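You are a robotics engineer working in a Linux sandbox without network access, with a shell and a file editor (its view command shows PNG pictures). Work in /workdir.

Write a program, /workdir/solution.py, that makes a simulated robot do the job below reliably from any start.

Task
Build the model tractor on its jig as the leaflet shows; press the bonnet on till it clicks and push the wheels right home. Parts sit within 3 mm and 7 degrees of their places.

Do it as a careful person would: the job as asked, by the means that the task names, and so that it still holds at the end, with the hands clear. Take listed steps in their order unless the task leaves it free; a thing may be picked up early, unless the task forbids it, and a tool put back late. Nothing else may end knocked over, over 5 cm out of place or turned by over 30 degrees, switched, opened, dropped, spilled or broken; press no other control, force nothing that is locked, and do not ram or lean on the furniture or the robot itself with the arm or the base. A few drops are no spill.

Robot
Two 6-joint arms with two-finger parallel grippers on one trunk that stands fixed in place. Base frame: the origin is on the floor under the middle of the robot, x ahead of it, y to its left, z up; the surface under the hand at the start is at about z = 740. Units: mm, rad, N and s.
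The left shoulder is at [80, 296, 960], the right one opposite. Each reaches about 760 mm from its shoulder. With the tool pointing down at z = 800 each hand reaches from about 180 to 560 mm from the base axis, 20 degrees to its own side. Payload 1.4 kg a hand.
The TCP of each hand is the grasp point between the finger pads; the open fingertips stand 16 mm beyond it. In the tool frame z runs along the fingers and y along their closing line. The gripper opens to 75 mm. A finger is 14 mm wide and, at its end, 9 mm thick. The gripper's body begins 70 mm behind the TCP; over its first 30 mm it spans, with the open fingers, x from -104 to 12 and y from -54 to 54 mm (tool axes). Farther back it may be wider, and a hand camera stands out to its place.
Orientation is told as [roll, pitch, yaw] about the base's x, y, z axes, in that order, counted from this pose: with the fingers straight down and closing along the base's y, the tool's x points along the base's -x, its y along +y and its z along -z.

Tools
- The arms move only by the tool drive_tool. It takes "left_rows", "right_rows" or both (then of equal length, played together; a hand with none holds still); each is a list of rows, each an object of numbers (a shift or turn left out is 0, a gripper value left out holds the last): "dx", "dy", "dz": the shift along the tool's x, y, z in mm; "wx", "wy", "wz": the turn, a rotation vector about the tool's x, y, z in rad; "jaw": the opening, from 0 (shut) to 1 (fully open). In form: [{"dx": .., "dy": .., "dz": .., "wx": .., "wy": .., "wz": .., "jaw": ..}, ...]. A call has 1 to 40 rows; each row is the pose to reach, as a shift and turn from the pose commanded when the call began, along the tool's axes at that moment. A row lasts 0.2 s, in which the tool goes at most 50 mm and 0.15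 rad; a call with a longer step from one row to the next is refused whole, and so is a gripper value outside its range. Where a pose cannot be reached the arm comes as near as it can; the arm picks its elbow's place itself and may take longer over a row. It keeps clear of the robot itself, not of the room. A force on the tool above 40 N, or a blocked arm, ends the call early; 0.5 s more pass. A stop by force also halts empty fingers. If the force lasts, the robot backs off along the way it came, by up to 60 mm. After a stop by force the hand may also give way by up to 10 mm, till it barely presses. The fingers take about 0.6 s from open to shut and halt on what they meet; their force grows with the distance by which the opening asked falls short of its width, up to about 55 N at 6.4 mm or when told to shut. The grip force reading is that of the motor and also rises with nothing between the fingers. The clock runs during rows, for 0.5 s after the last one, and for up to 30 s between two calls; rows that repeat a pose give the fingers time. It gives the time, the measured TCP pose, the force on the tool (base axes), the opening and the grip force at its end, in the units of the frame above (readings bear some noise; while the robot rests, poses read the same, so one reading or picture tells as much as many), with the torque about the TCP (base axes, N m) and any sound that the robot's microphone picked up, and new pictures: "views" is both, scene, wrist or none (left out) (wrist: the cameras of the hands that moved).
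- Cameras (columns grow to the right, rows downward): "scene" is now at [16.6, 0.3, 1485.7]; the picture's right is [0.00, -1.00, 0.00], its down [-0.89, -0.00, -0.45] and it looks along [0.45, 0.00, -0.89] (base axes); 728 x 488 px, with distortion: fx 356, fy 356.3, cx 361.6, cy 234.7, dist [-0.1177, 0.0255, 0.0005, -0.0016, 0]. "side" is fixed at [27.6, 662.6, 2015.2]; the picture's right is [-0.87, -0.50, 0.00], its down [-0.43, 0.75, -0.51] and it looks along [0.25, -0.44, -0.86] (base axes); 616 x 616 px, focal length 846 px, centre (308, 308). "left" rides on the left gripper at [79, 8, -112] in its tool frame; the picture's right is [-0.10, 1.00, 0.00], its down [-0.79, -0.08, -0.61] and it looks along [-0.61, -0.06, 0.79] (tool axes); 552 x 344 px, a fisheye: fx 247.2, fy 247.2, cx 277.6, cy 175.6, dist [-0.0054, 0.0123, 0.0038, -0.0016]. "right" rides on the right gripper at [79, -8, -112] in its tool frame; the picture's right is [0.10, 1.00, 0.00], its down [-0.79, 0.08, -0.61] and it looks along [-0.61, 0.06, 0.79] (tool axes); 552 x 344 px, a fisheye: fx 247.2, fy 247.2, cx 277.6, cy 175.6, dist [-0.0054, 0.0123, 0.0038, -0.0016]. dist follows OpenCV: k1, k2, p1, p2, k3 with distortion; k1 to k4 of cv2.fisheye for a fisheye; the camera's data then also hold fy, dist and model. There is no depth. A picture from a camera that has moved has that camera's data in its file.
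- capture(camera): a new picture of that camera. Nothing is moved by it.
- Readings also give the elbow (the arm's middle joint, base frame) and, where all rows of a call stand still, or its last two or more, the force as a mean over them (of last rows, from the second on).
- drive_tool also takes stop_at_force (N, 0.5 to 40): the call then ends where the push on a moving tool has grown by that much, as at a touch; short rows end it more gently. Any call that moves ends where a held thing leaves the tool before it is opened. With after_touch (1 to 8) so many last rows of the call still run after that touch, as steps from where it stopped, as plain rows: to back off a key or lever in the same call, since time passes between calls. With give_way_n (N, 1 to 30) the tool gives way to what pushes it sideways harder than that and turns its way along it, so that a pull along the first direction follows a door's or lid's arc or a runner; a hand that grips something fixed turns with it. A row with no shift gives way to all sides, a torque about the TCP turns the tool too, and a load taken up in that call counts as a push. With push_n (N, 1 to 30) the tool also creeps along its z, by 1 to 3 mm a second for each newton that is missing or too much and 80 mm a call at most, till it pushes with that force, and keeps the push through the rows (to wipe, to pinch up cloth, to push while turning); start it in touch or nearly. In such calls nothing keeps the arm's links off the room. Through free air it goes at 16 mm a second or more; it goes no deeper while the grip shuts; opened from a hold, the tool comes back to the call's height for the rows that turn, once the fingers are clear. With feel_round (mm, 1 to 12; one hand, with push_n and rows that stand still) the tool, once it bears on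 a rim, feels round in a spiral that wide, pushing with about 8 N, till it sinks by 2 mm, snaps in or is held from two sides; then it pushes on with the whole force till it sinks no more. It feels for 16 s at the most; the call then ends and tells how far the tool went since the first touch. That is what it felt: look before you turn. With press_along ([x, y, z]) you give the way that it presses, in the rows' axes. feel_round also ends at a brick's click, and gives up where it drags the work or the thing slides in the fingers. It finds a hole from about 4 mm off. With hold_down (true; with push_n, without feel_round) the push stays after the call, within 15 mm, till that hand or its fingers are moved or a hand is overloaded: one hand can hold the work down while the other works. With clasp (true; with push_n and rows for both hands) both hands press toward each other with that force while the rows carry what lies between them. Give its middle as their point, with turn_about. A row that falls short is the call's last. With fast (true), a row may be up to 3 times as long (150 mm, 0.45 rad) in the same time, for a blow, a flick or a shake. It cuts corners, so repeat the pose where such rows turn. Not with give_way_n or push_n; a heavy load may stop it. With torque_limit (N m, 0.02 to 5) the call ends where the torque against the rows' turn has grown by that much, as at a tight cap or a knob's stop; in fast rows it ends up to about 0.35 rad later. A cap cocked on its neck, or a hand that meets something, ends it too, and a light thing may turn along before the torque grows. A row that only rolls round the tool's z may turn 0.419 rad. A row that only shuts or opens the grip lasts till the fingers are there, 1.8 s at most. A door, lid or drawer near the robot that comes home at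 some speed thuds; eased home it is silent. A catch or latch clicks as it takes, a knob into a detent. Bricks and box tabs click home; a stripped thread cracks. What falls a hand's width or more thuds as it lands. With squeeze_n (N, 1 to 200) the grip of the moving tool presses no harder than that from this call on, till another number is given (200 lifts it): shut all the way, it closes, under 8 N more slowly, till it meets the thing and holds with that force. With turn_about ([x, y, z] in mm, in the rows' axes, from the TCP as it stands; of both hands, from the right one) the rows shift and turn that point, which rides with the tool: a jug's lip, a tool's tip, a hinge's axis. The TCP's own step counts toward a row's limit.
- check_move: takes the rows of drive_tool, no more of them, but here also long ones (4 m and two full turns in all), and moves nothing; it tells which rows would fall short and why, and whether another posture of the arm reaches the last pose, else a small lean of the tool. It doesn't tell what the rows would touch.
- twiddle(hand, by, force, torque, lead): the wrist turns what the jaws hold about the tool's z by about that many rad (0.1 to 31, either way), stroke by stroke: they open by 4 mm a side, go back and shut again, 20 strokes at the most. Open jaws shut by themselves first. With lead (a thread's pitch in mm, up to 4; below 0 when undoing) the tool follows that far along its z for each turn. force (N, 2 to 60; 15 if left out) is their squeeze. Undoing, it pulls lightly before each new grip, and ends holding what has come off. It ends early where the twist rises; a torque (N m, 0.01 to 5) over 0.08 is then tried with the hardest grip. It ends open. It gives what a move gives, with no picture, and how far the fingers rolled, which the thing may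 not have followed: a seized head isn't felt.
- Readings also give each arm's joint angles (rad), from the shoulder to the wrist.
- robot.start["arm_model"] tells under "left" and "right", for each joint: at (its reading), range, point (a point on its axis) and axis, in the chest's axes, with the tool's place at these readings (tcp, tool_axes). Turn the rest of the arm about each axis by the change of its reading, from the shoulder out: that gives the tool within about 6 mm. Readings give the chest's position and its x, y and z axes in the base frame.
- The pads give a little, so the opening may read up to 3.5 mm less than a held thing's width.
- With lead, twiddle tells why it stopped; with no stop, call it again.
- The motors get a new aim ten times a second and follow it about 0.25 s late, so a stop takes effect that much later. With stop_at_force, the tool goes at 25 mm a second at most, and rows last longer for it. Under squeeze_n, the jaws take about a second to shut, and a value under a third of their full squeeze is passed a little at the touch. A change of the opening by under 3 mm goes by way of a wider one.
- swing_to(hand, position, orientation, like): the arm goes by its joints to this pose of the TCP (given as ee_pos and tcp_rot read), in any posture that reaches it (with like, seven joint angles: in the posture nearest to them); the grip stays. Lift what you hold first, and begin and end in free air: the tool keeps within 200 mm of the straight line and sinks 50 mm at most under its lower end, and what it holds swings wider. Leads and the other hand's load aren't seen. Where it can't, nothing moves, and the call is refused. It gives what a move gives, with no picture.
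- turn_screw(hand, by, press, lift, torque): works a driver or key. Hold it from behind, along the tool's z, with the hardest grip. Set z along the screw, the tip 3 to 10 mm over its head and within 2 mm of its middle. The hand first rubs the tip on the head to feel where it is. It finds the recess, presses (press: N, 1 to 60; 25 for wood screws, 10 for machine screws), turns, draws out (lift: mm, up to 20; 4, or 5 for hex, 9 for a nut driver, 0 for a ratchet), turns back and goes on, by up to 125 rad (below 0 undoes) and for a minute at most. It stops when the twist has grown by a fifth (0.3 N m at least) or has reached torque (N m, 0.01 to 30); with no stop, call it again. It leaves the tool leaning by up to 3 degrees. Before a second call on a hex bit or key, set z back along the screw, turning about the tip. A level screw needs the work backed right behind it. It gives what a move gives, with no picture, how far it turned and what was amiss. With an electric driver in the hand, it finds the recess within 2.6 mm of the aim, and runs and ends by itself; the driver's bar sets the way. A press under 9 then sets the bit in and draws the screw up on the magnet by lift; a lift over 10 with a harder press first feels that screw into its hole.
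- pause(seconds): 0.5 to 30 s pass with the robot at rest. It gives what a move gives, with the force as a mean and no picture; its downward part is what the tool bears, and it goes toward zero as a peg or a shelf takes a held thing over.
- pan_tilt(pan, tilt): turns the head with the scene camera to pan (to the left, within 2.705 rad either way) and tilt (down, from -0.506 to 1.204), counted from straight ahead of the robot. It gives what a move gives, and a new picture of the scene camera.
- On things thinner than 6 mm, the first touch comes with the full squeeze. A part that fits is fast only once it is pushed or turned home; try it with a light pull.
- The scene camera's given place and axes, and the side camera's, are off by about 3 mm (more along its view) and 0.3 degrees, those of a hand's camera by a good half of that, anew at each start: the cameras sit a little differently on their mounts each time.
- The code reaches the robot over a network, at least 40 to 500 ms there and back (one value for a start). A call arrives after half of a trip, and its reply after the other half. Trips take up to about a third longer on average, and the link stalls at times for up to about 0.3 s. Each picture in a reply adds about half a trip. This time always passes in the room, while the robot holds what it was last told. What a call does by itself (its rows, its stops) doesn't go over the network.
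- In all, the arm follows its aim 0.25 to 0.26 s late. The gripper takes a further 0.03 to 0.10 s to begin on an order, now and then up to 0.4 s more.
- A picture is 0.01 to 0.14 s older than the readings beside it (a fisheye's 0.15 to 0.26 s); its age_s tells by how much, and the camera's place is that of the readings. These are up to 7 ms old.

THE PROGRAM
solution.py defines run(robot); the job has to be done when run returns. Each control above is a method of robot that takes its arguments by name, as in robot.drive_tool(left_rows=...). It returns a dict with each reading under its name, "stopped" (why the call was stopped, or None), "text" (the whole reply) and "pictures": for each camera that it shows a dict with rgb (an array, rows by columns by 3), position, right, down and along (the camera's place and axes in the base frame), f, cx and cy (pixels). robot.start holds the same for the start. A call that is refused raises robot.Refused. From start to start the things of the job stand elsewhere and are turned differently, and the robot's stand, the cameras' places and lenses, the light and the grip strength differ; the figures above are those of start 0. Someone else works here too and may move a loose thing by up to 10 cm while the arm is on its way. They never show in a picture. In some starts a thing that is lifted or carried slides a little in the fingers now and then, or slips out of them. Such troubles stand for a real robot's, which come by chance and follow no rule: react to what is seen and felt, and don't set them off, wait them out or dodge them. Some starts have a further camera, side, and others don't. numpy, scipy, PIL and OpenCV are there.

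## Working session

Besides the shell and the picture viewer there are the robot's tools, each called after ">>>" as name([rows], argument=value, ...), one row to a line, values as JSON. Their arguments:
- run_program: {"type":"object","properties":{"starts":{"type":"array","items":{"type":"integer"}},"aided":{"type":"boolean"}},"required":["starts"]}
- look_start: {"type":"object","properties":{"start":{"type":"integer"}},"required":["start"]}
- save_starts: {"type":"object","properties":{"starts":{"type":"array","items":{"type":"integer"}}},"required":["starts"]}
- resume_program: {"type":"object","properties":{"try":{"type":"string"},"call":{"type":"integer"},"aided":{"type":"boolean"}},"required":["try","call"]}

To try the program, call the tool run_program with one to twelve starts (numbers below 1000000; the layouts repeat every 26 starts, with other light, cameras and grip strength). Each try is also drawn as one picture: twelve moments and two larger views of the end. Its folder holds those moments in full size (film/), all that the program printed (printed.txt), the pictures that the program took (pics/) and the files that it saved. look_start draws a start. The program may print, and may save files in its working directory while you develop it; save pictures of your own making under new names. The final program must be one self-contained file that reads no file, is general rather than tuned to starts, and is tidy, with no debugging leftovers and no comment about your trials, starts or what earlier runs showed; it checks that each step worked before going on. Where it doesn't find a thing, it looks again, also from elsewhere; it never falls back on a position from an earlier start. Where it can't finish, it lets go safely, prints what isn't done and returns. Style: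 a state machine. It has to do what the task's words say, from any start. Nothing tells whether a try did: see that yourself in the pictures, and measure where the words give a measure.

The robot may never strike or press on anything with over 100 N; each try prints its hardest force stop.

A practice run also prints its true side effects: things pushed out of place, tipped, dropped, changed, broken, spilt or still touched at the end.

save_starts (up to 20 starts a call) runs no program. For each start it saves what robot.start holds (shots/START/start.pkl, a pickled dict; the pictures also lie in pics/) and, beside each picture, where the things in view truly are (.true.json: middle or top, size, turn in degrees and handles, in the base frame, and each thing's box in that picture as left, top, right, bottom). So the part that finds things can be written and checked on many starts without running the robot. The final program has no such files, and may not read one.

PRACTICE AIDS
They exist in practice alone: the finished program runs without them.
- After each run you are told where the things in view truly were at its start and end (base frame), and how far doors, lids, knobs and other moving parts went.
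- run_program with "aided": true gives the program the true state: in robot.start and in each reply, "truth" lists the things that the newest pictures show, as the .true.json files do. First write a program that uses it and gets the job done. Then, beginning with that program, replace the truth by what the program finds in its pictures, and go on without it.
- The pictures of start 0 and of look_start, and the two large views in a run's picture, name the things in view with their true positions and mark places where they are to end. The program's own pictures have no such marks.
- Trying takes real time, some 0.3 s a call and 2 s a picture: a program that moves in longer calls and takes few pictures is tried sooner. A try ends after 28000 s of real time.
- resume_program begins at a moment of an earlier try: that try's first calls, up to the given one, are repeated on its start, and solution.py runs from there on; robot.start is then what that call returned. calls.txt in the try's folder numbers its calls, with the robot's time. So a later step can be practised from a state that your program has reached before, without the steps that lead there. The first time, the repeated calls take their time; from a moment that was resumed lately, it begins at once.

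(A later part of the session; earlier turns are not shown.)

```bash
cd /workdir && cat src/90_job.py
```

```text
# ----------------------------------------------------------------------------------------------
# The job as a state machine: each state does one step, checks it, and names the state to follow
# ----------------------------------------------------------------------------------------------
SETBACKS_PER_STEP, LEVELLINGS_PER_STEP, REPAIRS_PER_PART = 10, 4, 3


class Job:
    def __init__(self, robot):
        self.cell = Cell(robot)
        self.survey, self.hands = Survey(self.cell), Hands(self.cell)
        self.todo, self.repairs, self.setbacks, self.levellings = list(SLOTS), [], 0, 0
        self.ready = self.clearing = False
        self.part = self.step = self.fitting = None

    def advance(self, state):
        try:
            return getattr(self, state)()
        except (Setback, self.cell.robot.Refused) as trouble:
            print(f'{state}: {trouble}')
            self.setbacks += 1
            return 'recover' if self.setbacks <= SETBACKS_PER_STEP else 'give_up'

    @property
    def wants_levelling(self):
        cell = self.cell
        return cell.askew and cell.latched and cell.thing('bonnet').slot and self.levellings < LEVELLINGS_PER_STEP

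    def settle(self):
        """The arms have done what they were at."""
        for arm in self.cell.arms:
            arm.aim = arm.retreat = None

    def reopen(self, thing):
        """Puts a fitted part back at the head of the list, unless it was seen to often enough."""
        if self.repairs.count(thing.slot.name) >= REPAIRS_PER_PART:
            return False
        self.repairs.append(thing.slot.name)
        self.todo, self.part, thing.slot = [thing.slot, *self.todo], thing, None
        return True

    def set_up(self):
        cell, survey = self.cell, self.survey
        for arm in cell.arms:
            cell.follow(arm, [arm.home], 32)
        survey.find_board()
        survey.take_stock()
        for arm in cell.arms:
            survey.calibrate(arm)
        survey.find_chassis()
        self.ready = True
        return 'choose'

    def choose(self):
        cell, self.clearing = self.cell, False
        bonnet = cell.thing('bonnet')
        if bonnet.slot and not cell.latched and self.reopen(bonnet):
            return 'grip_again'
        if self.wants_levelling:
            return 'level'
        if not self.todo:
            return 'inspect'
        self.survey.take_stock()
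        parts = [thing for thing in cell.loose() if thing.kind == self.todo[0].kind]
        found = [thing for thing in parts if thing.place is not None]
        if not found:
            self.survey.search(parts[0])
            return 'choose'
        self.part = min(found, key=lambda thing: len(found) > 1 and Plan(cell, thing, self.todo[0]).price)
        return 'plan' if self.part.examined else 'examine'

    def examine(self):
        self.survey.examine(self.part)
        return 'plan'

    def plan(self):
        cell, part = self.cell, self.part
        self.settle()
        if self.clearing:
            self.step = easiest_rest(cell, part) if part.hand else easiest_take(cell, part, EZ * LIFT)
        else:
            self.step = Plan(cell, part, self.todo[0]).step
        if self.step:
            return self.step.kind
        if self.clearing:
            return 'give_up'
        self.setbacks += 1
        return 'make_room' if self.setbacks <= SETBACKS_PER_STEP else 'give_up'

    def make_room(self):
        """No grasp will do: the part, or a neighbour in its way, is set down elsewhere; or the part is nudged."""
        cell, part = self.cell, self.part
        self.clearing = True
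        if part.hand:
            return 'plan'
        neighbours = [thing for thing in cell.loose() if thing is not part and thing.place is not None]
        for thing in sorted(neighbours, key=lambda thing: size(thing.middle - part.middle))[:4]:
            place, thing.place = thing.place, None
            helps, thing.place = Plan(cell, part, self.todo[0]).step, place
            if helps:
                self.part = thing
                return 'plan' if thing.examined else 'examine'
        if part.kind not in HOLDERS:
            self.step = easiest_take(cell, part, EZ * LIFT) or easiest_nudge(cell, part)
            if self.step:
                return self.step.kind
        part.examined = False
        raise Setback(f'no grasp takes the {part.kind} to its place')

    def nudge(self):
        self.hands.nudge(self.part, self.step)
        self.clearing = False
        return 'examine'

    def take(self):
        self.hands.take(self.part, self.step)
        return 'plan'

    def hand_over(self):
        self.hands.hand_over(self.part, self.step)
        return 'plan'

    def put_down(self):
        self.hands.put_down(self.part, self.step.place)
        self.survey.examine(self.part)
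        return 'choose' if self.clearing else 'plan'

    def insert(self):
        self.fitting = Fitting(self.hands, self.part, self.todo[0], self.step.place)
        self.fitting.approach()
        return 'enter'

    def enter(self):
        self.fitting.enter()
        return 'push_home'

    def push_home(self):
        self.fitting.push_home()
        return 'release'

    def release(self):
        self.hands.let_go(self.part)
        if self.survey.seating(self.part, self.todo[0], self.fitting.look()) == 'home':
            return 'tick_off'
        return 'check'

    def check(self):
        """A closer look at a part that may or may not be in its slot."""
        part, slot = self.part, self.todo[0]
        pts = cube(self.cell.slot_pose(slot)[0][:3, 3], 15)
        views = self.survey.look_over(pts, ((0.3, -0.7, -0.7), (0.3, 0.7, -0.7)))
        verdict = self.survey.seating(part, slot, views)
        if verdict == 'away':
            part.forget()
            raise Setback(f'the {part.kind} is not in its slot')
        return 'tick_off' if verdict == 'home' or self.repairs.count(slot.name) >= REPAIRS_PER_PART else 'grip_again'

    def grip_again(self):
        cell, part, slot = self.cell, self.part, self.todo[0]
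        print(f'the {part.kind} is not right home')
        self.repairs.append(slot.name)
        step = easiest_take(cell, part, cell.slot_pose(slot)[1])
        if step is None:
            return 'tick_off'
        self.hands.grip(part, step)
        self.fitting = Fitting(self.hands, part, slot, cell.nearest_seat(slot, part.pose))
        return 'push_home'

    def tick_off(self):
        self.settle()
        self.part.slot, self.part = self.todo.pop(0), None
        self.setbacks = self.levellings = 0
        return 'choose'

    def level(self):
        """The chassis has leaned. Where it still hangs on an edge of its jig, it is set down level."""
        cell, bonnet = self.cell, self.cell.thing('bonnet')
        self.levellings += 1
        cell.park(*cell.arms)
        self.survey.look_over(cube((0, 0, 30), 60), ((0.4, -0.6, -0.7), (0.4, 0.6, -0.7)))
        step = cell.leans and easiest_take(cell, bonnet, 4 * EZ)
        note('  lean', cell.lean, cell.askew, show(cell.chassis.pose), step and step.arm.side, cell.robot.file)
        cell.askew = bool(step)
        if step:
            print('the chassis hangs on an edge of its jig')
            self.hands.level(bonnet, step)
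            self.settle()
        return 'recover'

    def inspect(self):
        """Looks the whole tractor over, and sees again to a part that has come out of place."""
        self.cell.park(*self.cell.arms)
        views = self.survey.look_over(cube((0, 0, 30), 70), ((0.7, 0, -0.7), (0, -0.7, -0.7), (0, 0.7, -0.7)))
        if self.wants_levelling:
            return 'level'
        amiss = [thing for thing in self.cell.things[1:] if thing.slot and not thing.slot.covered
                 and (self.survey.seating(thing, thing.slot, views) != 'home' or thing.slot.clicks > self.cell.latched)]
        if any(self.reopen(thing) for thing in amiss):
            return 'check'
        self.todo = [thing.slot for thing in amiss]
        return 'finish'

    def recover(self):
        cell, part = self.cell, self.part
        for arm in cell.arms:
            self.hands.withdraw(arm)
        if not self.ready:
            return 'set_up'
        if self.wants_levelling:
            return 'level'
        if cell.askew:
            cell.place_base(cell.chassis, pose())
        if part and part.hand:
            self.clearing |= not self.hands.finds_grip(part)
            cell.park(*cell.arms)
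            cell.look_from_head()
            return 'plan'
        if part and part.place is not None and not part.examined:
            slot = self.todo[0]
            if apart(part.place, cell.slot_pose(slot)[0])[0] < slot.depth + 25:
                return 'check'
            if part.overview is None:
                part.forget()
        return 'choose'

    def give_up(self):
        """Sets down what is held, where it can."""
        for arm in self.cell.arms:
            with suppress(Setback, self.cell.robot.Refused):
                self.hands.withdraw(arm)
                held = self.cell.held_by(arm)
                step = held and easiest_rest(self.cell, held)
                if step:
                    self.hands.put_down(held, step.place)
        return 'finish'

    def finish(self):
        with suppress(Setback, self.cell.robot.Refused):
            self.cell.park(*self.cell.arms)
        print('not done: ' + '; '.join(slot.name for slot in self.todo) if self.todo else 'the tractor is built')


def run(robot):
    job, state = Job(robot), 'set_up'
    while state:
        state = job.advance(state)
```

>>> run_program(starts=[240,241,242,243,244,245,246,247,248,249])

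```text
start 240: the program ran to its end; ended at 1266 s after 716 calls; force stops 0; side effects: none; picture: runs/041_start240/film.png
truly, at the start (base frame, mm): engine block middle [544.0, 321.0, 765.0], turned 164.0 degrees; radiator middle [328.0, 121.0, 760.0], turned 39.0 degrees; exhaust stack middle [525.0, 260.0, 776.0], turned -90.0 degrees; steering wheel middle [549.0, 394.0, 756.0], turned -180.0 degrees; tractor seat middle [730.0, 347.0, 759.0], turned 9.0 degrees; mudguard middle [595.0, 167.0, 759.0], turned 6.0 degrees; big rear wheel middle [390.0, -90.0, 791.0], turned -90.0 degrees; small front wheel middle [605.0, -35.0, 774.0], turned -90.0 degrees; mudguard middle [376.0, 66.0, 759.0], turned -90.0 degrees; big rear wheel middle [490.0, -150.0, 791.0], turned -90.0 degrees; small front wheel middle [605.0, -130.0, 774.0], turned -90.0 degrees; bonnet middle [424.0, 273.0, 766.0], turned 28.0 degrees
truly, at the end (base frame, mm): engine block middle [470.0, 140.0, 811.0], turned 90.0 degrees; radiator middle [470.0, 181.0, 816.0], turned -90.0 degrees; exhaust stack middle [471.0, 162.0, 870.0], turned -88.0 degrees; steering wheel middle [470.0, 84.0, 850.0], turned 140.0 degrees; tractor seat middle [471.0, 44.0, 833.0], turned -90.0 degrees; mudguard middle [434.0, 45.0, 829.0], turned 90.0 degrees; big rear wheel middle [424.0, 45.0, 800.0], turned -90.0 degrees; small front wheel middle [511.0, 171.0, 782.0], turned -89.0 degrees; mudguard middle [508.0, 45.0, 829.0], turned -90.0 degrees; big rear wheel middle [518.0, 46.0, 800.0], turned -90.0 degrees; small front wheel middle [430.0, 170.0, 782.0], turned -90.0 degrees; bonnet middle [470.0, 145.0, 838.0], turned -90.0 degrees
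the tractor is built

start 241: the program ran to its end; ended at 1326 s after 709 calls; force stops 0; side effects: none; picture: runs/041_start241/film.png
truly, at the start (base frame, mm): engine block middle [305.0, -10.0, 765.0], turned -74.0 degrees; radiator middle [559.0, 198.0, 770.0], turned 89.0 degrees; exhaust stack middle [475.0, 60.0, 776.0], turned -90.0 degrees; steering wheel middle [438.0, 254.0, 746.0], turned 173.0 degrees; tractor seat middle [518.0, 96.0, 769.0], turned 144.0 degrees; mudguard middle [553.0, 7.0, 757.0], turned -25.0 degrees; big rear wheel middle [340.0, -290.0, 791.0], turned -90.0 degrees; small front wheel middle [555.0, -235.0, 774.0], turned -90.0 degrees; mudguard middle [308.0, -58.0, 759.0], turned -174.0 degrees; big rear wheel middle [440.0, -350.0, 791.0], turned -90.0 degrees; small front wheel middle [555.0, -330.0, 774.0], turned -90.0 degrees; bonnet middle [405.0, 106.0, 766.0], turned -90.0 degrees; tractor chassis middle [420.0, -100.0, 816.0], turned -90.0 degrees; tractor kit board middle [455.0, -100.0, 769.0], turned -90.0 degrees
truly, at the end (base frame, mm): engine block middle [421.0, -60.0, 811.0], turned -90.0 degrees; radiator middle [420.0, -19.0, 816.0], turned 90.0 degrees; exhaust stack middle [421.0, -38.0, 870.0], turned -34.0 degrees; steering wheel middle [421.0, -116.0, 850.0], turned 151.0 degrees; tractor seat middle [421.0, -156.0, 833.0], turned -90.0 degrees; mudguard middle [384.0, -155.0, 829.0], turned 90.0 degrees; big rear wheel middle [374.0, -155.0, 800.0], turned -90.0 degrees; small front wheel middle [461.0, -29.0, 782.0], turned -90.0 degrees; mudguard middle [457.0, -154.0, 829.0], turned -90.0 degrees; big rear wheel middle [468.0, -154.0, 800.0], turned -90.0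 degrees; small front wheel middle [379.0, -30.0, 782.0], turned -90.0 degrees; bonnet middle [420.0, -55.0, 838.0], turned -90.0 degrees; tractor chassis middle [421.0, -100.0, 816.0], turned -90.0 degrees
insert: the right arm cannot go that way
the tractor is built

start 242: the program ran to its end; ended at 1956 s after 1035 calls; force stops 0; side effects: none; picture: runs/041_start242/film.png
truly, at the start (base frame, mm): engine block middle [511.0, -18.0, 765.0], turned 60.0 degrees; radiator middle [420.0, 295.0, 770.0], turned 170.0 degrees; exhaust stack middle [425.0, 210.0, 776.0], turned -90.0 degrees; steering wheel middle [456.0, 415.0, 746.0], turned 43.0 degrees; tractor seat middle [502.0, 307.0, 769.0], turned -119.0 degrees; mudguard middle [532.0, 211.0, 759.0], turned -177.0 degrees; big rear wheel middle [290.0, -140.0, 791.0], turned -90.0 degrees; small front wheel middle [505.0, -85.0, 774.0], turned -90.0 degrees; mudguard middle [441.0, -213.0, 755.0], turned -91.0 degrees; big rear wheel middle [390.0, -200.0, 791.0], turned -90.0 degrees; small front wheel middle [505.0, -180.0, 774.0], turned -90.0 degrees; bonnet middle [355.0, 256.0, 766.0], turned -90.0 degrees; tractor chassis middle [370.0, 50.0, 816.0], turned -90.0 degrees; tractor kit board middle [405.0, 50.0, 769.0], turned -90.0 degrees
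truly, at the end (base frame, mm): engine block middle [370.0, 90.0, 815.0], turned 92.0 degrees; radiator middle [370.0, 131.0, 819.0], turned 92.0 degrees; exhaust stack middle [387.0, 112.0, 871.0], turned -47.0 degrees; steering wheel middle [383.0, 34.0, 852.0], turned -63.0 degrees; tractor seat middle [380.0, -6.0, 835.0], turned -88.0 degrees; mudguard middle [414.0, -3.0, 821.0], turned -88.0 degrees; big rear wheel middle [289.0, -140.0, 792.0], turned -90.0 degrees; small front wheel middle [265.0, 240.0, 774.0], turned 132.0 degrees; mudguard middle [346.0, -6.0, 842.0], turned 92.0 degrees; big rear wheel middle [389.0, -200.0, 791.0], turned -90.0 degrees; small front wheel middle [400.0, -96.0, 774.0], turned -180.0 degrees; bonnet middle [377.0, 95.0, 840.0], turned -88.0 degrees
the bonnet is not right home
the bonnet is not right home
enter: the chassis gives way to the mudguard
enter: the chassis gives way to the mudguard
enter: the front wheel does not go in
enter: the front wheel does not go in
enter: the chassis gives way to the front wheel
the front wheel has left the left hand
hand_over: the left hand was stopped in row 9 (left hand): the held thing left the tool; the commanded pose is now the measured one
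take: the left hand does not get to its place
enter: the front wheel does not go in
take: the left hand does not get to its place
enter: the right hand is at the end of its reach
enter: the right hand is at the end of its reach
enter: the right hand is at the end of its reach
hand_over: the left hand has not got the front wheel as meant
not done: front wheel, right; front wheel, left; rear wheel, right; rear wheel, left

start 243: the program ran to its end; ended at 1546 s after 773 calls; force stops 0; side effects: none; picture: runs/041_start243/film.png
truly, at the start (base frame, mm): engine block middle [445.0, 376.0, 761.0], turned 87.0 degrees; radiator middle [540.0, 344.0, 770.0], turned 43.0 degrees; exhaust stack middle [475.0, 210.0, 776.0], turned -90.0 degrees; steering wheel middle [366.0, 399.0, 746.0], turned -40.0 degrees; tractor seat middle [273.0, 244.0, 759.0], turned 97.0 degrees; mudguard middle [449.0, 299.0, 759.0], turned 164.0 degrees; big rear wheel middle [340.0, -140.0, 791.0], turned -90.0 degrees; small front wheel middle [555.0, -85.0, 774.0], turned -90.0 degrees; mudguard middle [554.0, 15.0, 759.0], turned 20.0 degrees; big rear wheel middle [440.0, -200.0, 791.0], turned -90.0 degrees; small front wheel middle [555.0, -180.0, 774.0], turned -90.0 degrees; bonnet middle [355.0, 253.0, 766.0], turned -114.0 degrees; tractor chassis middle [420.0, 50.0, 816.0], turned -90.0 degrees; tractor kit board middle [455.0, 50.0, 769.0], turned -90.0 degrees
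truly, at the end (base frame, mm): engine block middle [420.0, 90.0, 811.0], turned -89.0 degrees; radiator middle [420.0, 131.0, 816.0], turned -90.0 degrees; exhaust stack middle [421.0, 112.0, 870.0], turned -141.0 degrees; steering wheel middle [421.0, 34.0, 850.0], turned -89.0 degrees; tractor seat middle [421.0, -6.0, 833.0], turned -89.0 degrees; mudguard middle [458.0, -4.0, 829.0], turned -89.0 degrees; big rear wheel middle [374.0, -5.0, 800.0], turned -89.0 degrees; small front wheel middle [460.0, 121.0, 782.0], turned -89.0 degrees; mudguard middle [384.0, -5.0, 829.0], turned 91.0 degrees; big rear wheel middle [468.0, -4.0, 800.0], turned -89.0 degrees; small front wheel middle [379.0, 120.0, 782.0], turned -89.0 degrees; bonnet middle [420.0, 95.0, 838.0], turned -90.0 degrees
enter: the left hand is at the end of its reach
enter: the left hand is at the end of its reach
the tractor is built

start 244: the program ran to its end; ended at 1407 s after 746 calls; force stops 0; side effects: none; picture: runs/041_start244/film.png
truly, at the start (base frame, mm): engine block middle [302.0, -42.0, 751.0], turned -71.0 degrees; radiator middle [315.0, 181.0, 760.0], turned -32.0 degrees; exhaust stack middle [525.0, 110.0, 776.0], turned -90.0 degrees; steering wheel middle [410.0, 327.0, 746.0], turned 25.0 degrees; tractor seat middle [494.0, 182.0, 769.0], turned -108.0 degrees; mudguard middle [568.0, -54.0, 759.0], turned -104.0 degrees; big rear wheel middle [390.0, -240.0, 791.0], turned -90.0 degrees; small front wheel middle [605.0, -185.0, 774.0], turned -90.0 degrees; mudguard middle [504.0, -200.0, 759.0], turned 166.0 degrees; big rear wheel middle [490.0, -300.0, 791.0], turned -90.0 degrees; small front wheel middle [605.0, -280.0,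 774.0], turned -90.0 degrees; bonnet middle [410.0, 158.0, 766.0], turned -55.0 degrees; tractor chassis middle [470.0, -50.0, 816.0], turned -90.0 degrees; tractor kit board middle [505.0, -50.0, 769.0], turned -90.0 degrees
truly, at the end (base frame, mm): engine block middle [470.0, -10.0, 811.0], turned -90.0 degrees; radiator middle [470.0, 30.0, 816.0], turned -90.0 degrees; exhaust stack middle [471.0, 12.0, 870.0], turned 177.0 degrees; steering wheel middle [471.0, -67.0, 850.0], turned -90.0 degrees; tractor seat middle [471.0, -107.0, 833.0], turned -90.0 degrees; mudguard middle [434.0, -106.0, 829.0], turned 90.0 degrees; big rear wheel middle [424.0, -106.0, 800.0], turned -90.0 degrees; small front wheel middle [511.0, 20.0, 782.0], turned -90.0 degrees; mudguard middle [508.0, -105.0, 829.0], turned -90.0 degrees; big rear wheel middle [518.0, -105.0, 800.0], turned -90.0 degrees; small front wheel middle [430.0, 19.0, 782.0], turned -90.0 degrees; bonnet middle [470.0, -5.0, 838.0], turned -90.0 degrees
take: the bonnet is not where it was
the tractor is built

start 245: the program ran to its end; ended at 1235 s after 725 calls; force stops 0; side effects: none; picture: runs/041_start245/film.png
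truly, at the start (base frame, mm): engine block middle [253.0, 255.0, 765.0], turned -34.0 degrees; radiator middle [342.0, 443.0, 760.0], turned -31.0 degrees; exhaust stack middle [425.0, 260.0, 776.0], turned -90.0 degrees; steering wheel middle [474.0, 367.0, 756.0], turned -38.0 degrees; tractor seat middle [539.0, 350.0, 769.0], turned -156.0 degrees; mudguard middle [479.0, 151.0, 759.0], turned -164.0 degrees; big rear wheel middle [290.0, -90.0, 791.0], turned -90.0 degrees; small front wheel middle [505.0, -35.0, 774.0], turned -90.0 degrees; mudguard middle [230.0, 103.0, 756.0], turned -108.0 degrees; big rear wheel middle [390.0, -150.0, 791.0], turned -90.0 degrees; small front wheel middle [505.0, -130.0, 774.0], turned -90.0 degrees; bonnet middle [345.0, 346.0, 766.0], turned -74.0 degrees; tractor chassis middle [370.0, 100.0, 816.0], turned -90.0 degrees; tractor kit board middle [405.0, 100.0, 769.0], turned -90.0 degrees
truly, at the end (base frame, mm): engine block middle [370.0, 140.0, 811.0], turned -90.0 degrees; radiator middle [370.0, 182.0, 816.0], turned -90.0 degrees; exhaust stack middle [372.0, 163.0, 870.0], turned 79.0 degrees; steering wheel middle [370.0, 85.0, 850.0], turned -84.0 degrees; tractor seat middle [370.0, 44.0, 833.0], turned -90.0 degrees; mudguard middle [407.0, 45.0, 829.0], turned -90.0 degrees; big rear wheel middle [324.0, 45.0, 800.0], turned -90.0 degrees; small front wheel middle [413.0, 171.0, 782.0], turned 90.0 degrees; mudguard middle [334.0, 46.0, 829.0], turned 90.0 degrees; big rear wheel middle [418.0, 46.0, 800.0], turned 90.0 degrees; small front wheel middle [330.0, 170.0, 782.0], turned -90.0 degrees; bonnet middle [371.0, 146.0, 838.0], turned -90.0 degrees; tractor chassis middle [371.0, 101.0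, 816.0], turned -90.0 degrees
push_home: the left arm cannot go that way
the tractor is built

start 246: the program ran to its end; ended at 1923 s after 1034 calls; force stops 1, the hardest at 40 N; side effects: none; picture: runs/041_start246/film.png
truly, at the start (base frame, mm): engine block middle [496.0, 246.0, 765.0], turned 114.0 degrees; radiator middle [392.0, 350.0, 752.0], turned 17.0 degrees; exhaust stack middle [475.0, 160.0, 776.0], turned -90.0 degrees; steering wheel middle [452.0, 379.0, 746.0], turned 19.0 degrees; tractor seat middle [609.0, 234.0, 769.0], turned 81.0 degrees; mudguard middle [311.0, 249.0, 759.0], turned 92.0 degrees; big rear wheel middle [340.0, -190.0, 791.0], turned -90.0 degrees; small front wheel middle [555.0, -135.0, 774.0], turned -90.0 degrees; mudguard middle [497.0, -135.0, 759.0], turned -167.0 degrees; big rear wheel middle [440.0, -250.0, 791.0], turned -90.0 degrees; small front wheel middle [555.0, -230.0, 774.0], turned -90.0 degrees; bonnet middle [414.0, 230.0, 766.0], turned 34.0 degrees; tractor chassis middle [420.0, 0.0, 816.0], turned -90.0 degrees; tractor kit board middle [455.0, 0.0, 769.0], turned -90.0 degrees
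truly, at the end (base frame, mm): engine block middle [443.0, 39.0, 818.0], turned 79.0 degrees; radiator middle [450.0, 79.0, 823.0], turned 79.0 degrees; exhaust stack middle [441.0, 61.0, 877.0], turned 43.0 degrees; steering wheel middle [429.0, -16.0, 855.0], turned -102.0 degrees; tractor seat middle [423.0, -55.0, 838.0], turned -101.0 degrees; mudguard middle [459.0, -61.0, 837.0], turned -101.0 degrees; big rear wheel middle [342.0, -192.0, 792.0], turned -90.0 degrees; small front wheel middle [382.0, 203.0, 774.0], turned -88.0 degrees; mudguard middle [388.0, -48.0, 831.0], turned 79.0 degrees; big rear wheel middle [442.0, -252.0, 792.0], turned -90.0 degrees; small front wheel middle [567.0, 40.0, 756.0], turned -141.0 degrees; bonnet middle [442.0, 44.0, 845.0], turned -101.0 degrees
push_home: the chassis is not where it was
push_home: the chassis is not where it was
take: the left hand was stopped in row 20 (left hand): the force on the tool passed its limit at 40 N (the readings are from after the stop); the commanded pose is now the measured one
enter: the right hand is at the end of its reach
insert: the chassis is not where it was
insert: the chassis is not where it was
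insert: the chassis is not where it was
insert: the chassis is not where it was
insert: the chassis is not where it was
insert: the chassis is not where it was
insert: the chassis is not where it was
insert: the chassis is not where it was
insert: the chassis is not where it was
insert: the chassis is not where it was
insert: the chassis is not where it was
not done: front wheel, left; rear wheel, right; rear wheel, left

start 247: the program ran to its end; ended at 1410 s after 782 calls; force stops 0; side effects: none; picture: runs/041_start247/film.png
truly, at the start (base frame, mm): engine block middle [479.0, 328.0, 761.0], turned 59.0 degrees; radiator middle [349.0, 183.0, 770.0], turned 176.0 degrees; exhaust stack middle [525.0, 160.0, 776.0], turned -90.0 degrees; steering wheel middle [573.0, 176.0, 756.0], turned 20.0 degrees; tractor seat middle [565.0, 119.0, 769.0], turned 150.0 degrees; mudguard middle [348.0, 7.0, 759.0], turned 113.0 degrees; big rear wheel middle [390.0, -190.0, 791.0], turned -90.0 degrees; small front wheel middle [605.0, -135.0, 774.0], turned -90.0 degrees; mudguard middle [563.0, 323.0, 757.0], turned -78.0 degrees; big rear wheel middle [490.0, -250.0, 791.0], turned -90.0 degrees; small front wheel middle [605.0, -230.0, 774.0], turned -90.0 degrees; bonnet middle [472.0, 157.0, 766.0], turned 107.0 degrees; tractor chassis middle [470.0, 0.0, 816.0], turned -90.0 degrees; tractor kit board middle [505.0, 0.0, 769.0], turned -90.0 degrees
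truly, at the end (base frame, mm): engine block middle [470.0, 40.0, 811.0], turned -90.0 degrees; radiator middle [470.0, 81.0, 816.0], turned 90.0 degrees; exhaust stack middle [471.0, 62.0, 870.0], turned 175.0 degrees; steering wheel middle [471.0, -16.0, 850.0], turned 24.0 degrees; tractor seat middle [471.0, -57.0, 833.0], turned -90.0 degrees; mudguard middle [507.0, -55.0, 829.0], turned -90.0 degrees; big rear wheel middle [424.0, -56.0, 800.0], turned -90.0 degrees; small front wheel middle [511.0, 70.0, 782.0], turned 91.0 degrees; mudguard middle [434.0, -56.0, 829.0], turned 90.0 degrees; big rear wheel middle [518.0, -55.0, 800.0], turned -90.0 degrees; small front wheel middle [429.0, 69.0, 782.0], turned -89.0 degrees; bonnet middle [470.0, 45.0, 838.0], turned -89.0 degrees
enter: the chassis gives way to the bonnet
enter: the left hand is at the end of its reach
the tractor is built

start 248: the program ran to its end; ended at 1284 s after 667 calls; force stops 0; side effects: none; picture: runs/041_start248/film.png
truly, at the start (base frame, mm): engine block middle [504.0, 332.0, 761.0], turned 127.0 degrees; radiator middle [408.0, 248.0, 770.0], turned 177.0 degrees; exhaust stack middle [475.0, 160.0, 776.0], turned -90.0 degrees; steering wheel middle [530.0, 246.0, 756.0], turned -151.0 degrees; tractor seat middle [393.0, 335.0, 759.0], turned -148.0 degrees; mudguard middle [531.0, 169.0, 759.0], turned 12.0 degrees; big rear wheel middle [340.0, -190.0, 791.0], turned -90.0 degrees; small front wheel middle [555.0, -135.0, 774.0], turned -90.0 degrees; mudguard middle [307.0, 95.0, 759.0], turned 120.0 degrees; big rear wheel middle [440.0, -250.0, 791.0], turned -90.0 degrees; small front wheel middle [555.0, -230.0, 774.0], turned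 -90.0 degrees; bonnet middle [394.0, 165.0, 766.0], turned 25.0 degrees; tractor chassis middle [420.0, 0.0, 816.0], turned -90.0 degrees; tractor kit board middle [455.0, 0.0, 769.0], turned -90.0 degrees
truly, at the end (base frame, mm): engine block middle [420.0, 40.0, 811.0], turned 90.0 degrees; radiator middle [420.0, 81.0, 816.0], turned 90.0 degrees; exhaust stack middle [421.0, 62.0, 870.0], turned 179.0 degrees; steering wheel middle [421.0, -16.0, 850.0], turned 138.0 degrees; tractor seat middle [421.0, -56.0, 833.0], turned -90.0 degrees; mudguard middle [384.0, -55.0, 829.0], turned 90.0 degrees; big rear wheel middle [374.0, -55.0, 800.0], turned -90.0 degrees; small front wheel middle [461.0, 71.0, 782.0], turned -90.0 degrees; mudguard middle [458.0, -54.0, 829.0], turned -90.0 degrees; big rear wheel middle [468.0, -54.0, 800.0], turned 90.0 degrees; small front wheel middle [380.0, 70.0, 782.0], turned -89.0 degrees; bonnet middle [420.0, 45.0, 838.0], turned -90.0 degrees
the tractor is built

start 249: the program ran to its end; ended at 1601 s after 758 calls; force stops 0; side effects: none; picture: runs/041_start249/film.png
truly, at the start (base frame, mm): engine block middle [328.0, 305.0, 755.0], turned 91.0 degrees; radiator middle [522.0, 346.0, 770.0], turned -35.0 degrees; exhaust stack middle [525.0, 210.0, 776.0], turned -90.0 degrees; steering wheel middle [476.0, 368.0, 747.0], turned 164.0 degrees; tractor seat middle [571.0, 290.0, 769.0], turned -178.0 degrees; mudguard middle [593.0, 102.0, 759.0], turned 88.0 degrees; big rear wheel middle [390.0, -140.0, 791.0], turned -90.0 degrees; small front wheel middle [605.0, -85.0, 774.0], turned -90.0 degrees; mudguard middle [526.0, -91.0, 759.0], turned 42.0 degrees; big rear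 wheel middle [490.0, -200.0, 791.0], turned -90.0 degrees; small front wheel middle [605.0, -180.0, 774.0], turned -90.0 degrees; bonnet middle [455.0, 256.0, 766.0], turned -90.0 degrees
truly, at the end (base frame, mm): engine block middle [470.0, 90.0, 811.0], turned -90.0 degrees; radiator middle [470.0, 131.0, 816.0], turned -90.0 degrees; exhaust stack middle [471.0, 112.0, 870.0], turned 34.0 degrees; steering wheel middle [471.0, 35.0, 850.0], turned 157.0 degrees; tractor seat middle [471.0, -6.0, 833.0], turned -90.0 degrees; mudguard middle [434.0, -5.0, 829.0], turned 90.0 degrees; big rear wheel middle [424.0, -5.0, 800.0], turned -90.0 degrees; small front wheel middle [512.0, 121.0, 782.0], turned -90.0 degrees; mudguard middle [508.0, -4.0, 829.0], turned -90.0 degrees; big rear wheel middle [518.0, -4.0, 800.0], turned -90.0 degrees; small front wheel middle [429.0, 120.0, 782.0], turned -90.0 degrees; bonnet middle [470.0, 96.0, 838.0], turned -89.0 degrees
take: the left hand does not get to its place
take: the left hand does not get to its place
the tractor is built
```

View /workdir/runs/041_start242/film.png

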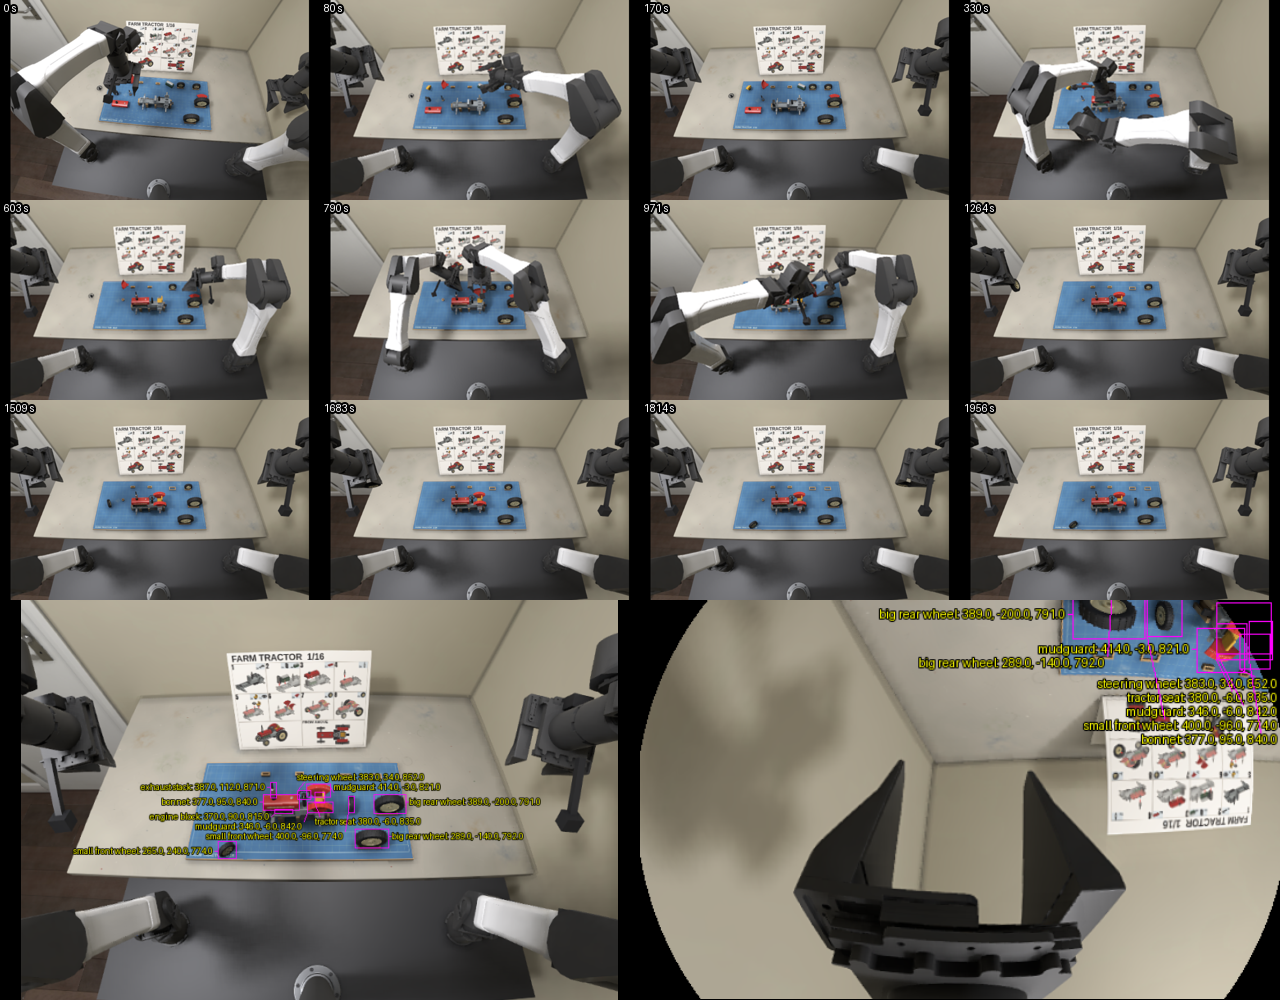

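View /workdir/runs/041_start246/film.png

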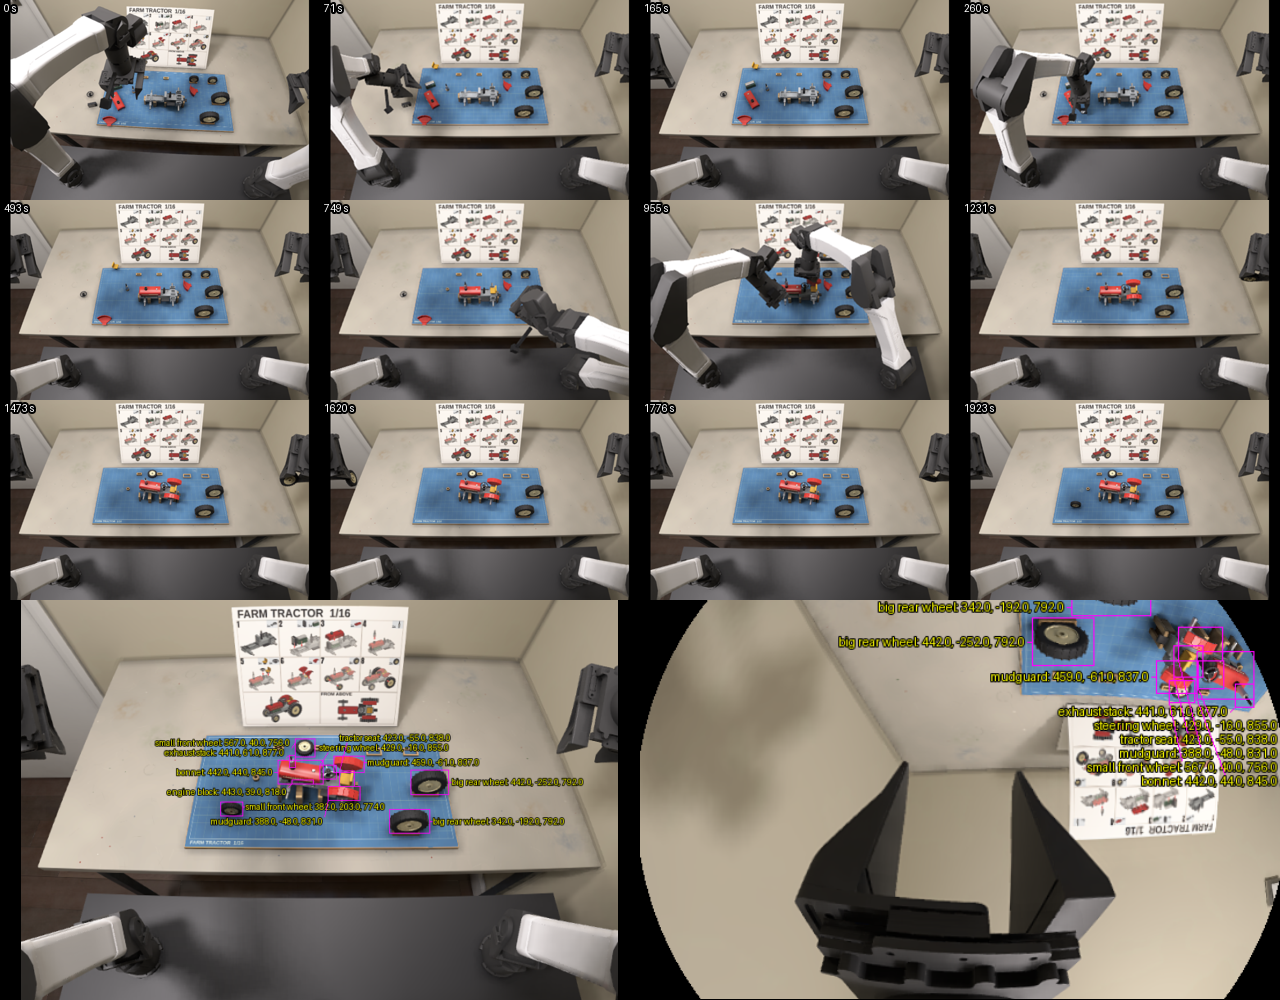

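```bash
cd /workdir && ls runs/041_start242 && ls runs/041_start242/pics | wc -l && head -c 1500 runs/041_start242/calls.txt; cat runs/041_start242/printed.txt | head -30; cat src/85_fitting.py
```

```text
calls.txt
film
film.png
pics
printed.txt
solution.py
674
1 0.2 s check_move
2 3.5 s drive_tool
3 3.8 s check_move
4 7.0 s drive_tool
5 8.3 s pan_tilt
6 8.8 s capture
7 14.9 s check_move
8 19.1 s drive_tool
9 19.3 s capture
10 20.2 s check_move
11 24.6 s drive_tool
12 24.8 s capture
13 26.1 s check_move
14 30.4 s drive_tool
15 30.7 s capture
16 31.5 s check_move
17 35.6 s drive_tool
18 35.9 s capture
19 36.5 s check_move
20 45.2 s drive_tool
21 45.5 s check_move
22 48.3 s drive_tool
23 48.6 s check_move
24 52.8 s drive_tool
25 53.0 s capture
26 53.7 s check_move
27 62.5 s drive_tool
28 62.7 s check_move
29 64.1 s drive_tool
30 64.3 s capture
31 65.2 s check_move
32 73.9 s drive_tool
33 74.2 s check_move
34 75.9 s drive_tool
35 76.2 s capture
36 76.9 s check_move
37 79.7 s drive_tool
38 79.9 s capture
39 80.4 s check_move
40 85.7 s drive_tool
41 86.3 s capture
42 87.2 s check_move
43 91.3 s drive_tool
44 91.6 s capture
45 92.4 s check_move
46 100.0 s drive_tool
47 100.2 s capture
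48 103.3 s check_move
49 107.9 s drive_tool
50 108.1 s capture
51 108.6 s check_move
52 112.5 s drive_tool
53 112.8 s check_move
54 118.2 s drive_tool
55 119.3 s drive_tool
56 119.6 s check_move
57 122.0 s drive_tool
58 122.2 s capture
59 123.4 s check_move
60 128.7 s drive_tool
61 130.0 s check_move
62 135.5 s drive_tool
63 135.8 s capture
64 136.3 s capture
65 137.0 s check_move
66 140.0 s drive_tool
67 140.2 s capture
68 140.6 s capture
69 141.3 s check_move
70 144.2 s drive_tool
71 144.4 s capture
72 144.9 s capture
73 145.6 s check_move
74 149.3 s drivethe bonnet is not right home
the bonnet is not right home
enter: the chassis gives way to the mudguard
enter: the chassis gives way to the mudguard
enter: the front wheel does not go in
enter: the front wheel does not go in
enter: the chassis gives way to the front wheel
the front wheel has left the left hand
hand_over: the left hand was stopped in row 9 (left hand): the held thing left the tool; the commanded pose is now the measured one
take: the left hand does not get to its place
enter: the front wheel does not go in
take: the left hand does not get to its place
enter: the right hand is at the end of its reach
enter: the right hand is at the end of its reach
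enter: the right hand is at the end of its reach
hand_over: the left hand has not got the front wheel as meant
not done: front wheel, right; front wheel, left; rear wheel, right; rear wheel, left
# ----------------------------------------------------------------------------------------------
# Fitting a held part into its slot: short strokes, each aimed by what both hands' cameras show
# ----------------------------------------------------------------------------------------------
class Search:
    """Odds for where a hole truly lies, across the way in, from where the pictures put it."""

    STEP = 0.15

    def __init__(self, way_out):
        first = unit(np.cross(way_out, EY))
        a, b = np.mgrid[-22:23, -22:23] * self.STEP
        self.way_out = way_out
        self.places = a[..., None] * first + b[..., None] * np.cross(way_out, first)
        self.odds = (1 + (a * a + b * b) / 0.6) ** -2.2

    def missed_at(self, place):
        distance = size(np.cross(self.places - place, self.way_out))
        self.odds *= 0.15 + 0.85 / (1 + np.exp((0.7 - distance) / 0.12))

    @property
    def best(self):
        chances = ndimage.gaussian_filter(self.odds, 0.65 / self.STEP, mode='constant')
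        return self.places.reshape(-1, 3)[chances.argmax()]


class Fitting:
    def __init__(self, hands, thing, slot, seat):
        self.hands, self.cell, self.thing, self.slot = hands, hands.cell, thing, slot
        self.arm, self.eyes, self.planned_grip = thing.hand, [thing.hand], thing.first_grip
        self.share = self.base_share = 1.0
        self.turn, self.goal = inv(self.cell.slot_pose(slot)[0]) @ seat, seat
        reachable = [hover for hover in HOVERS if self.arm.links_for(self.tool_at(slot.depth + hover))[1] > 0.06]
        self.hover = max(reachable, default=min(HOVERS))

    @property
    def way_out(self):
        return self.cell.slot_pose(self.slot)[1]

    @property
    def seat(self):
        """The chosen one of the poses, all alike, in which the part sits in its slot."""
        return self.cell.slot_pose(self.slot)[0] @ self.turn

    def nose(self, T):
        return apply(T, -self.slot.nose * self.way_out @ self.seat[:3, :3])

    def offset(self):
        """How far the part's nose is from home: along the way out, and across it."""
        off = self.nose(self.thing.pose) - self.nose(self.seat)
        return off @ self.way_out, off - self.way_out * (off @ self.way_out)

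    def entered(self):
        height, aside = self.offset()
        return height < self.slot.depth - 2.2 and size(aside) < (3 if height > self.slot.depth - 6 else 4.5)

    def tool_at(self, height, aside=0.0):
        return shifted(self.goal, self.way_out * height + aside) @ inv(self.thing.grip)

    @property
    def given_way(self):
        """Whether the chassis leans under the push; it will right itself, so the goal stays."""
        return apart(self.seat, self.goal)[1] > 2.5

    def look(self):
        """New views from the hands, and from them the pose of what the part goes onto."""
        views = [self.cell.look(arm) for arm in self.eyes]
        self.base_share = self.cell.follow_base(self.cell.thing(self.slot.on), views)
        return views

    def watch(self, arriving=False):
        views = self.look()
        if self.base_share < FAIR_SHARE - 0.07:
            raise Setback(f'the {self.slot.on} is not where it was')
        if arriving or not self.given_way:
            self.goal = self.seat
        share = self.hands.measure_grip(self.thing, views, arriving)
        if share < max(FAIR_SHARE, self.share - 0.14) and not arriving:
            share = self.hands.measure_grip(self.thing, views, True)
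        self.share = share
        if share < FAIR_SHARE:
            raise Setback(f'the {self.thing.kind} is not in the hand as it should be')
        note_shares(share, self.base_share)

    def post_observer(self):
        """Puts the other hand where it sees the part's leading side from a new direction, if it can."""
        cell, arm, thing, way_out, tool = self.cell, self.arm, self.thing, self.way_out, self.tool_at(0)
        skin = apply(shifted(self.seat, way_out * (self.slot.depth + 3)), thing.shape.skin)
        leading = skin[np.argsort(skin @ way_out)[:len(skin) // 2]]
        own = unit(leading.mean(0) - apply(arm.tool, arm.mount[:3, 3]))
        swept = [body for T in (tool, backed(tool)) for body in arm.bodies(arm.links_for(T)[0])]
        with suppress(Setback):
            self.eyes = [arm, cell.go_to_see([cell.other(arm)], leading[::len(leading) // 25], cell.bodies(thing),
                                             lambda d: 2 * np.abs(d @ own) + 1.5 * (d @ way_out) ** 2, 150, 330, swept)]

    def approach(self):
        cell, arm = self.cell, self.arm
        cell.park(cell.other(arm))
        arm.aim = self.tool_at(0)
        cell.travel(arm, arm.links_for(self.tool_at(self.slot.depth + self.hover))[0])
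        self.post_observer()
        self.watch(arriving=True)

    def strike(self, stroke, aim):
        if self.thing.first_grip is not self.planned_grip:
            raise Setback(f'the {self.thing.kind} has turned in the hand')
        self.cell.strike(stroke, aim)
        self.watch()

    def enter(self):
        """Brings the part's nose into the mouth of its slot."""
        cell, arm, depth, way_out = self.cell, self.arm, self.slot.depth, self.way_out
        arm.retreat = SimpleNamespace(tool=arm.tool, opening=open_for(self.thing.width))
        stroke, search = cell.stroke(arm, self.tool_at(depth + 5), way_out, self.hover - 5, 8.5), Search(way_out)
        self.strike(stroke, stroke.goal)
        arm.learn_lags(stroke.ways)
        bias, leaned = gap(stroke.goal, arm.tool), 0
        note('  hover', off(self.thing.pose, self.seat), SHARES, 'bias', bias[:3], np.degrees(bias[3:]), show(cell.chassis.pose), len(self.eyes))
        for strokes in range(2, 12):
            aim = nudged(self.tool_at(depth - 3.5, search.best), -bias)
            self.strike(stroke, aim)
            height, aside = self.offset()
            note('  peck', search.best, '%.1f' % (height - depth), aside, off(self.thing.pose, self.seat), SHARES, cell.robot.file)
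            if size(aside) > 9 or height > depth + 12:
                break
            if self.entered():
                return
            miss = gap(aim, arm.tool)[:3] - bias[:3]
            bias[:3] += (miss - way_out * (miss @ way_out)) / min(strokes, 3)
            if size(aside - search.best) < 1.7 and not self.given_way and self.wiggles_in((search.best - aside) / 2):
                return
            # a part that tips the chassis has caught it on the side that goes down
            search.missed_at(search.best - 0.3 * unit([*cell.lean, 0]) if self.given_way else aside)
            leaned += size(cell.lean) * self.given_way
            if leaned > 16:
                raise Setback(f'the chassis gives way to the {self.thing.kind}')
        raise Setback(f'the {self.thing.kind} does not go in')

    def wiggles_in(self, toward):
        """Wiggles the part on the mouth of its slot, for as long as it sinks."""
        for _ in range(3):
            height = self.offset()[0]
            self.cell.wiggle(self.arm, shifted(self.arm.tool, toward - 5.5 * self.way_out), self.way_out)
            self.watch()
            note('  wiggle %.1f' % (self.offset()[0] - self.slot.depth), self.offset()[1], SHARES, show(self.cell.chassis.pose))
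            if self.entered() or self.given_way or self.offset()[0] > height - 0.8 or size(self.offset()[1]) > 3:
                break
            toward = 0
        return self.entered()

    def push_home(self):
        cell, slot, correction = self.cell, self.slot, np.zeros(3)
        for force in slot.forces:
            cell.press(self.arm, self.tool_at(0, correction), self.nose(self.thing.pose), -self.way_out * force)
            self.watch()
            note('  pressed %.0f' % force, off(self.thing.pose, self.seat), SHARES, cell.robot.force[self.arm.side], 'base', show(cell.chassis.pose), cell.robot.file)
            height, aside = self.offset()
            if size(aside) > 5:
                raise Setback(f'the {self.thing.kind} has missed its slot')
            if height < 0.8 and (cell.latched or not slot.clicks):
                return
            correction -= 0.8 * aside
```

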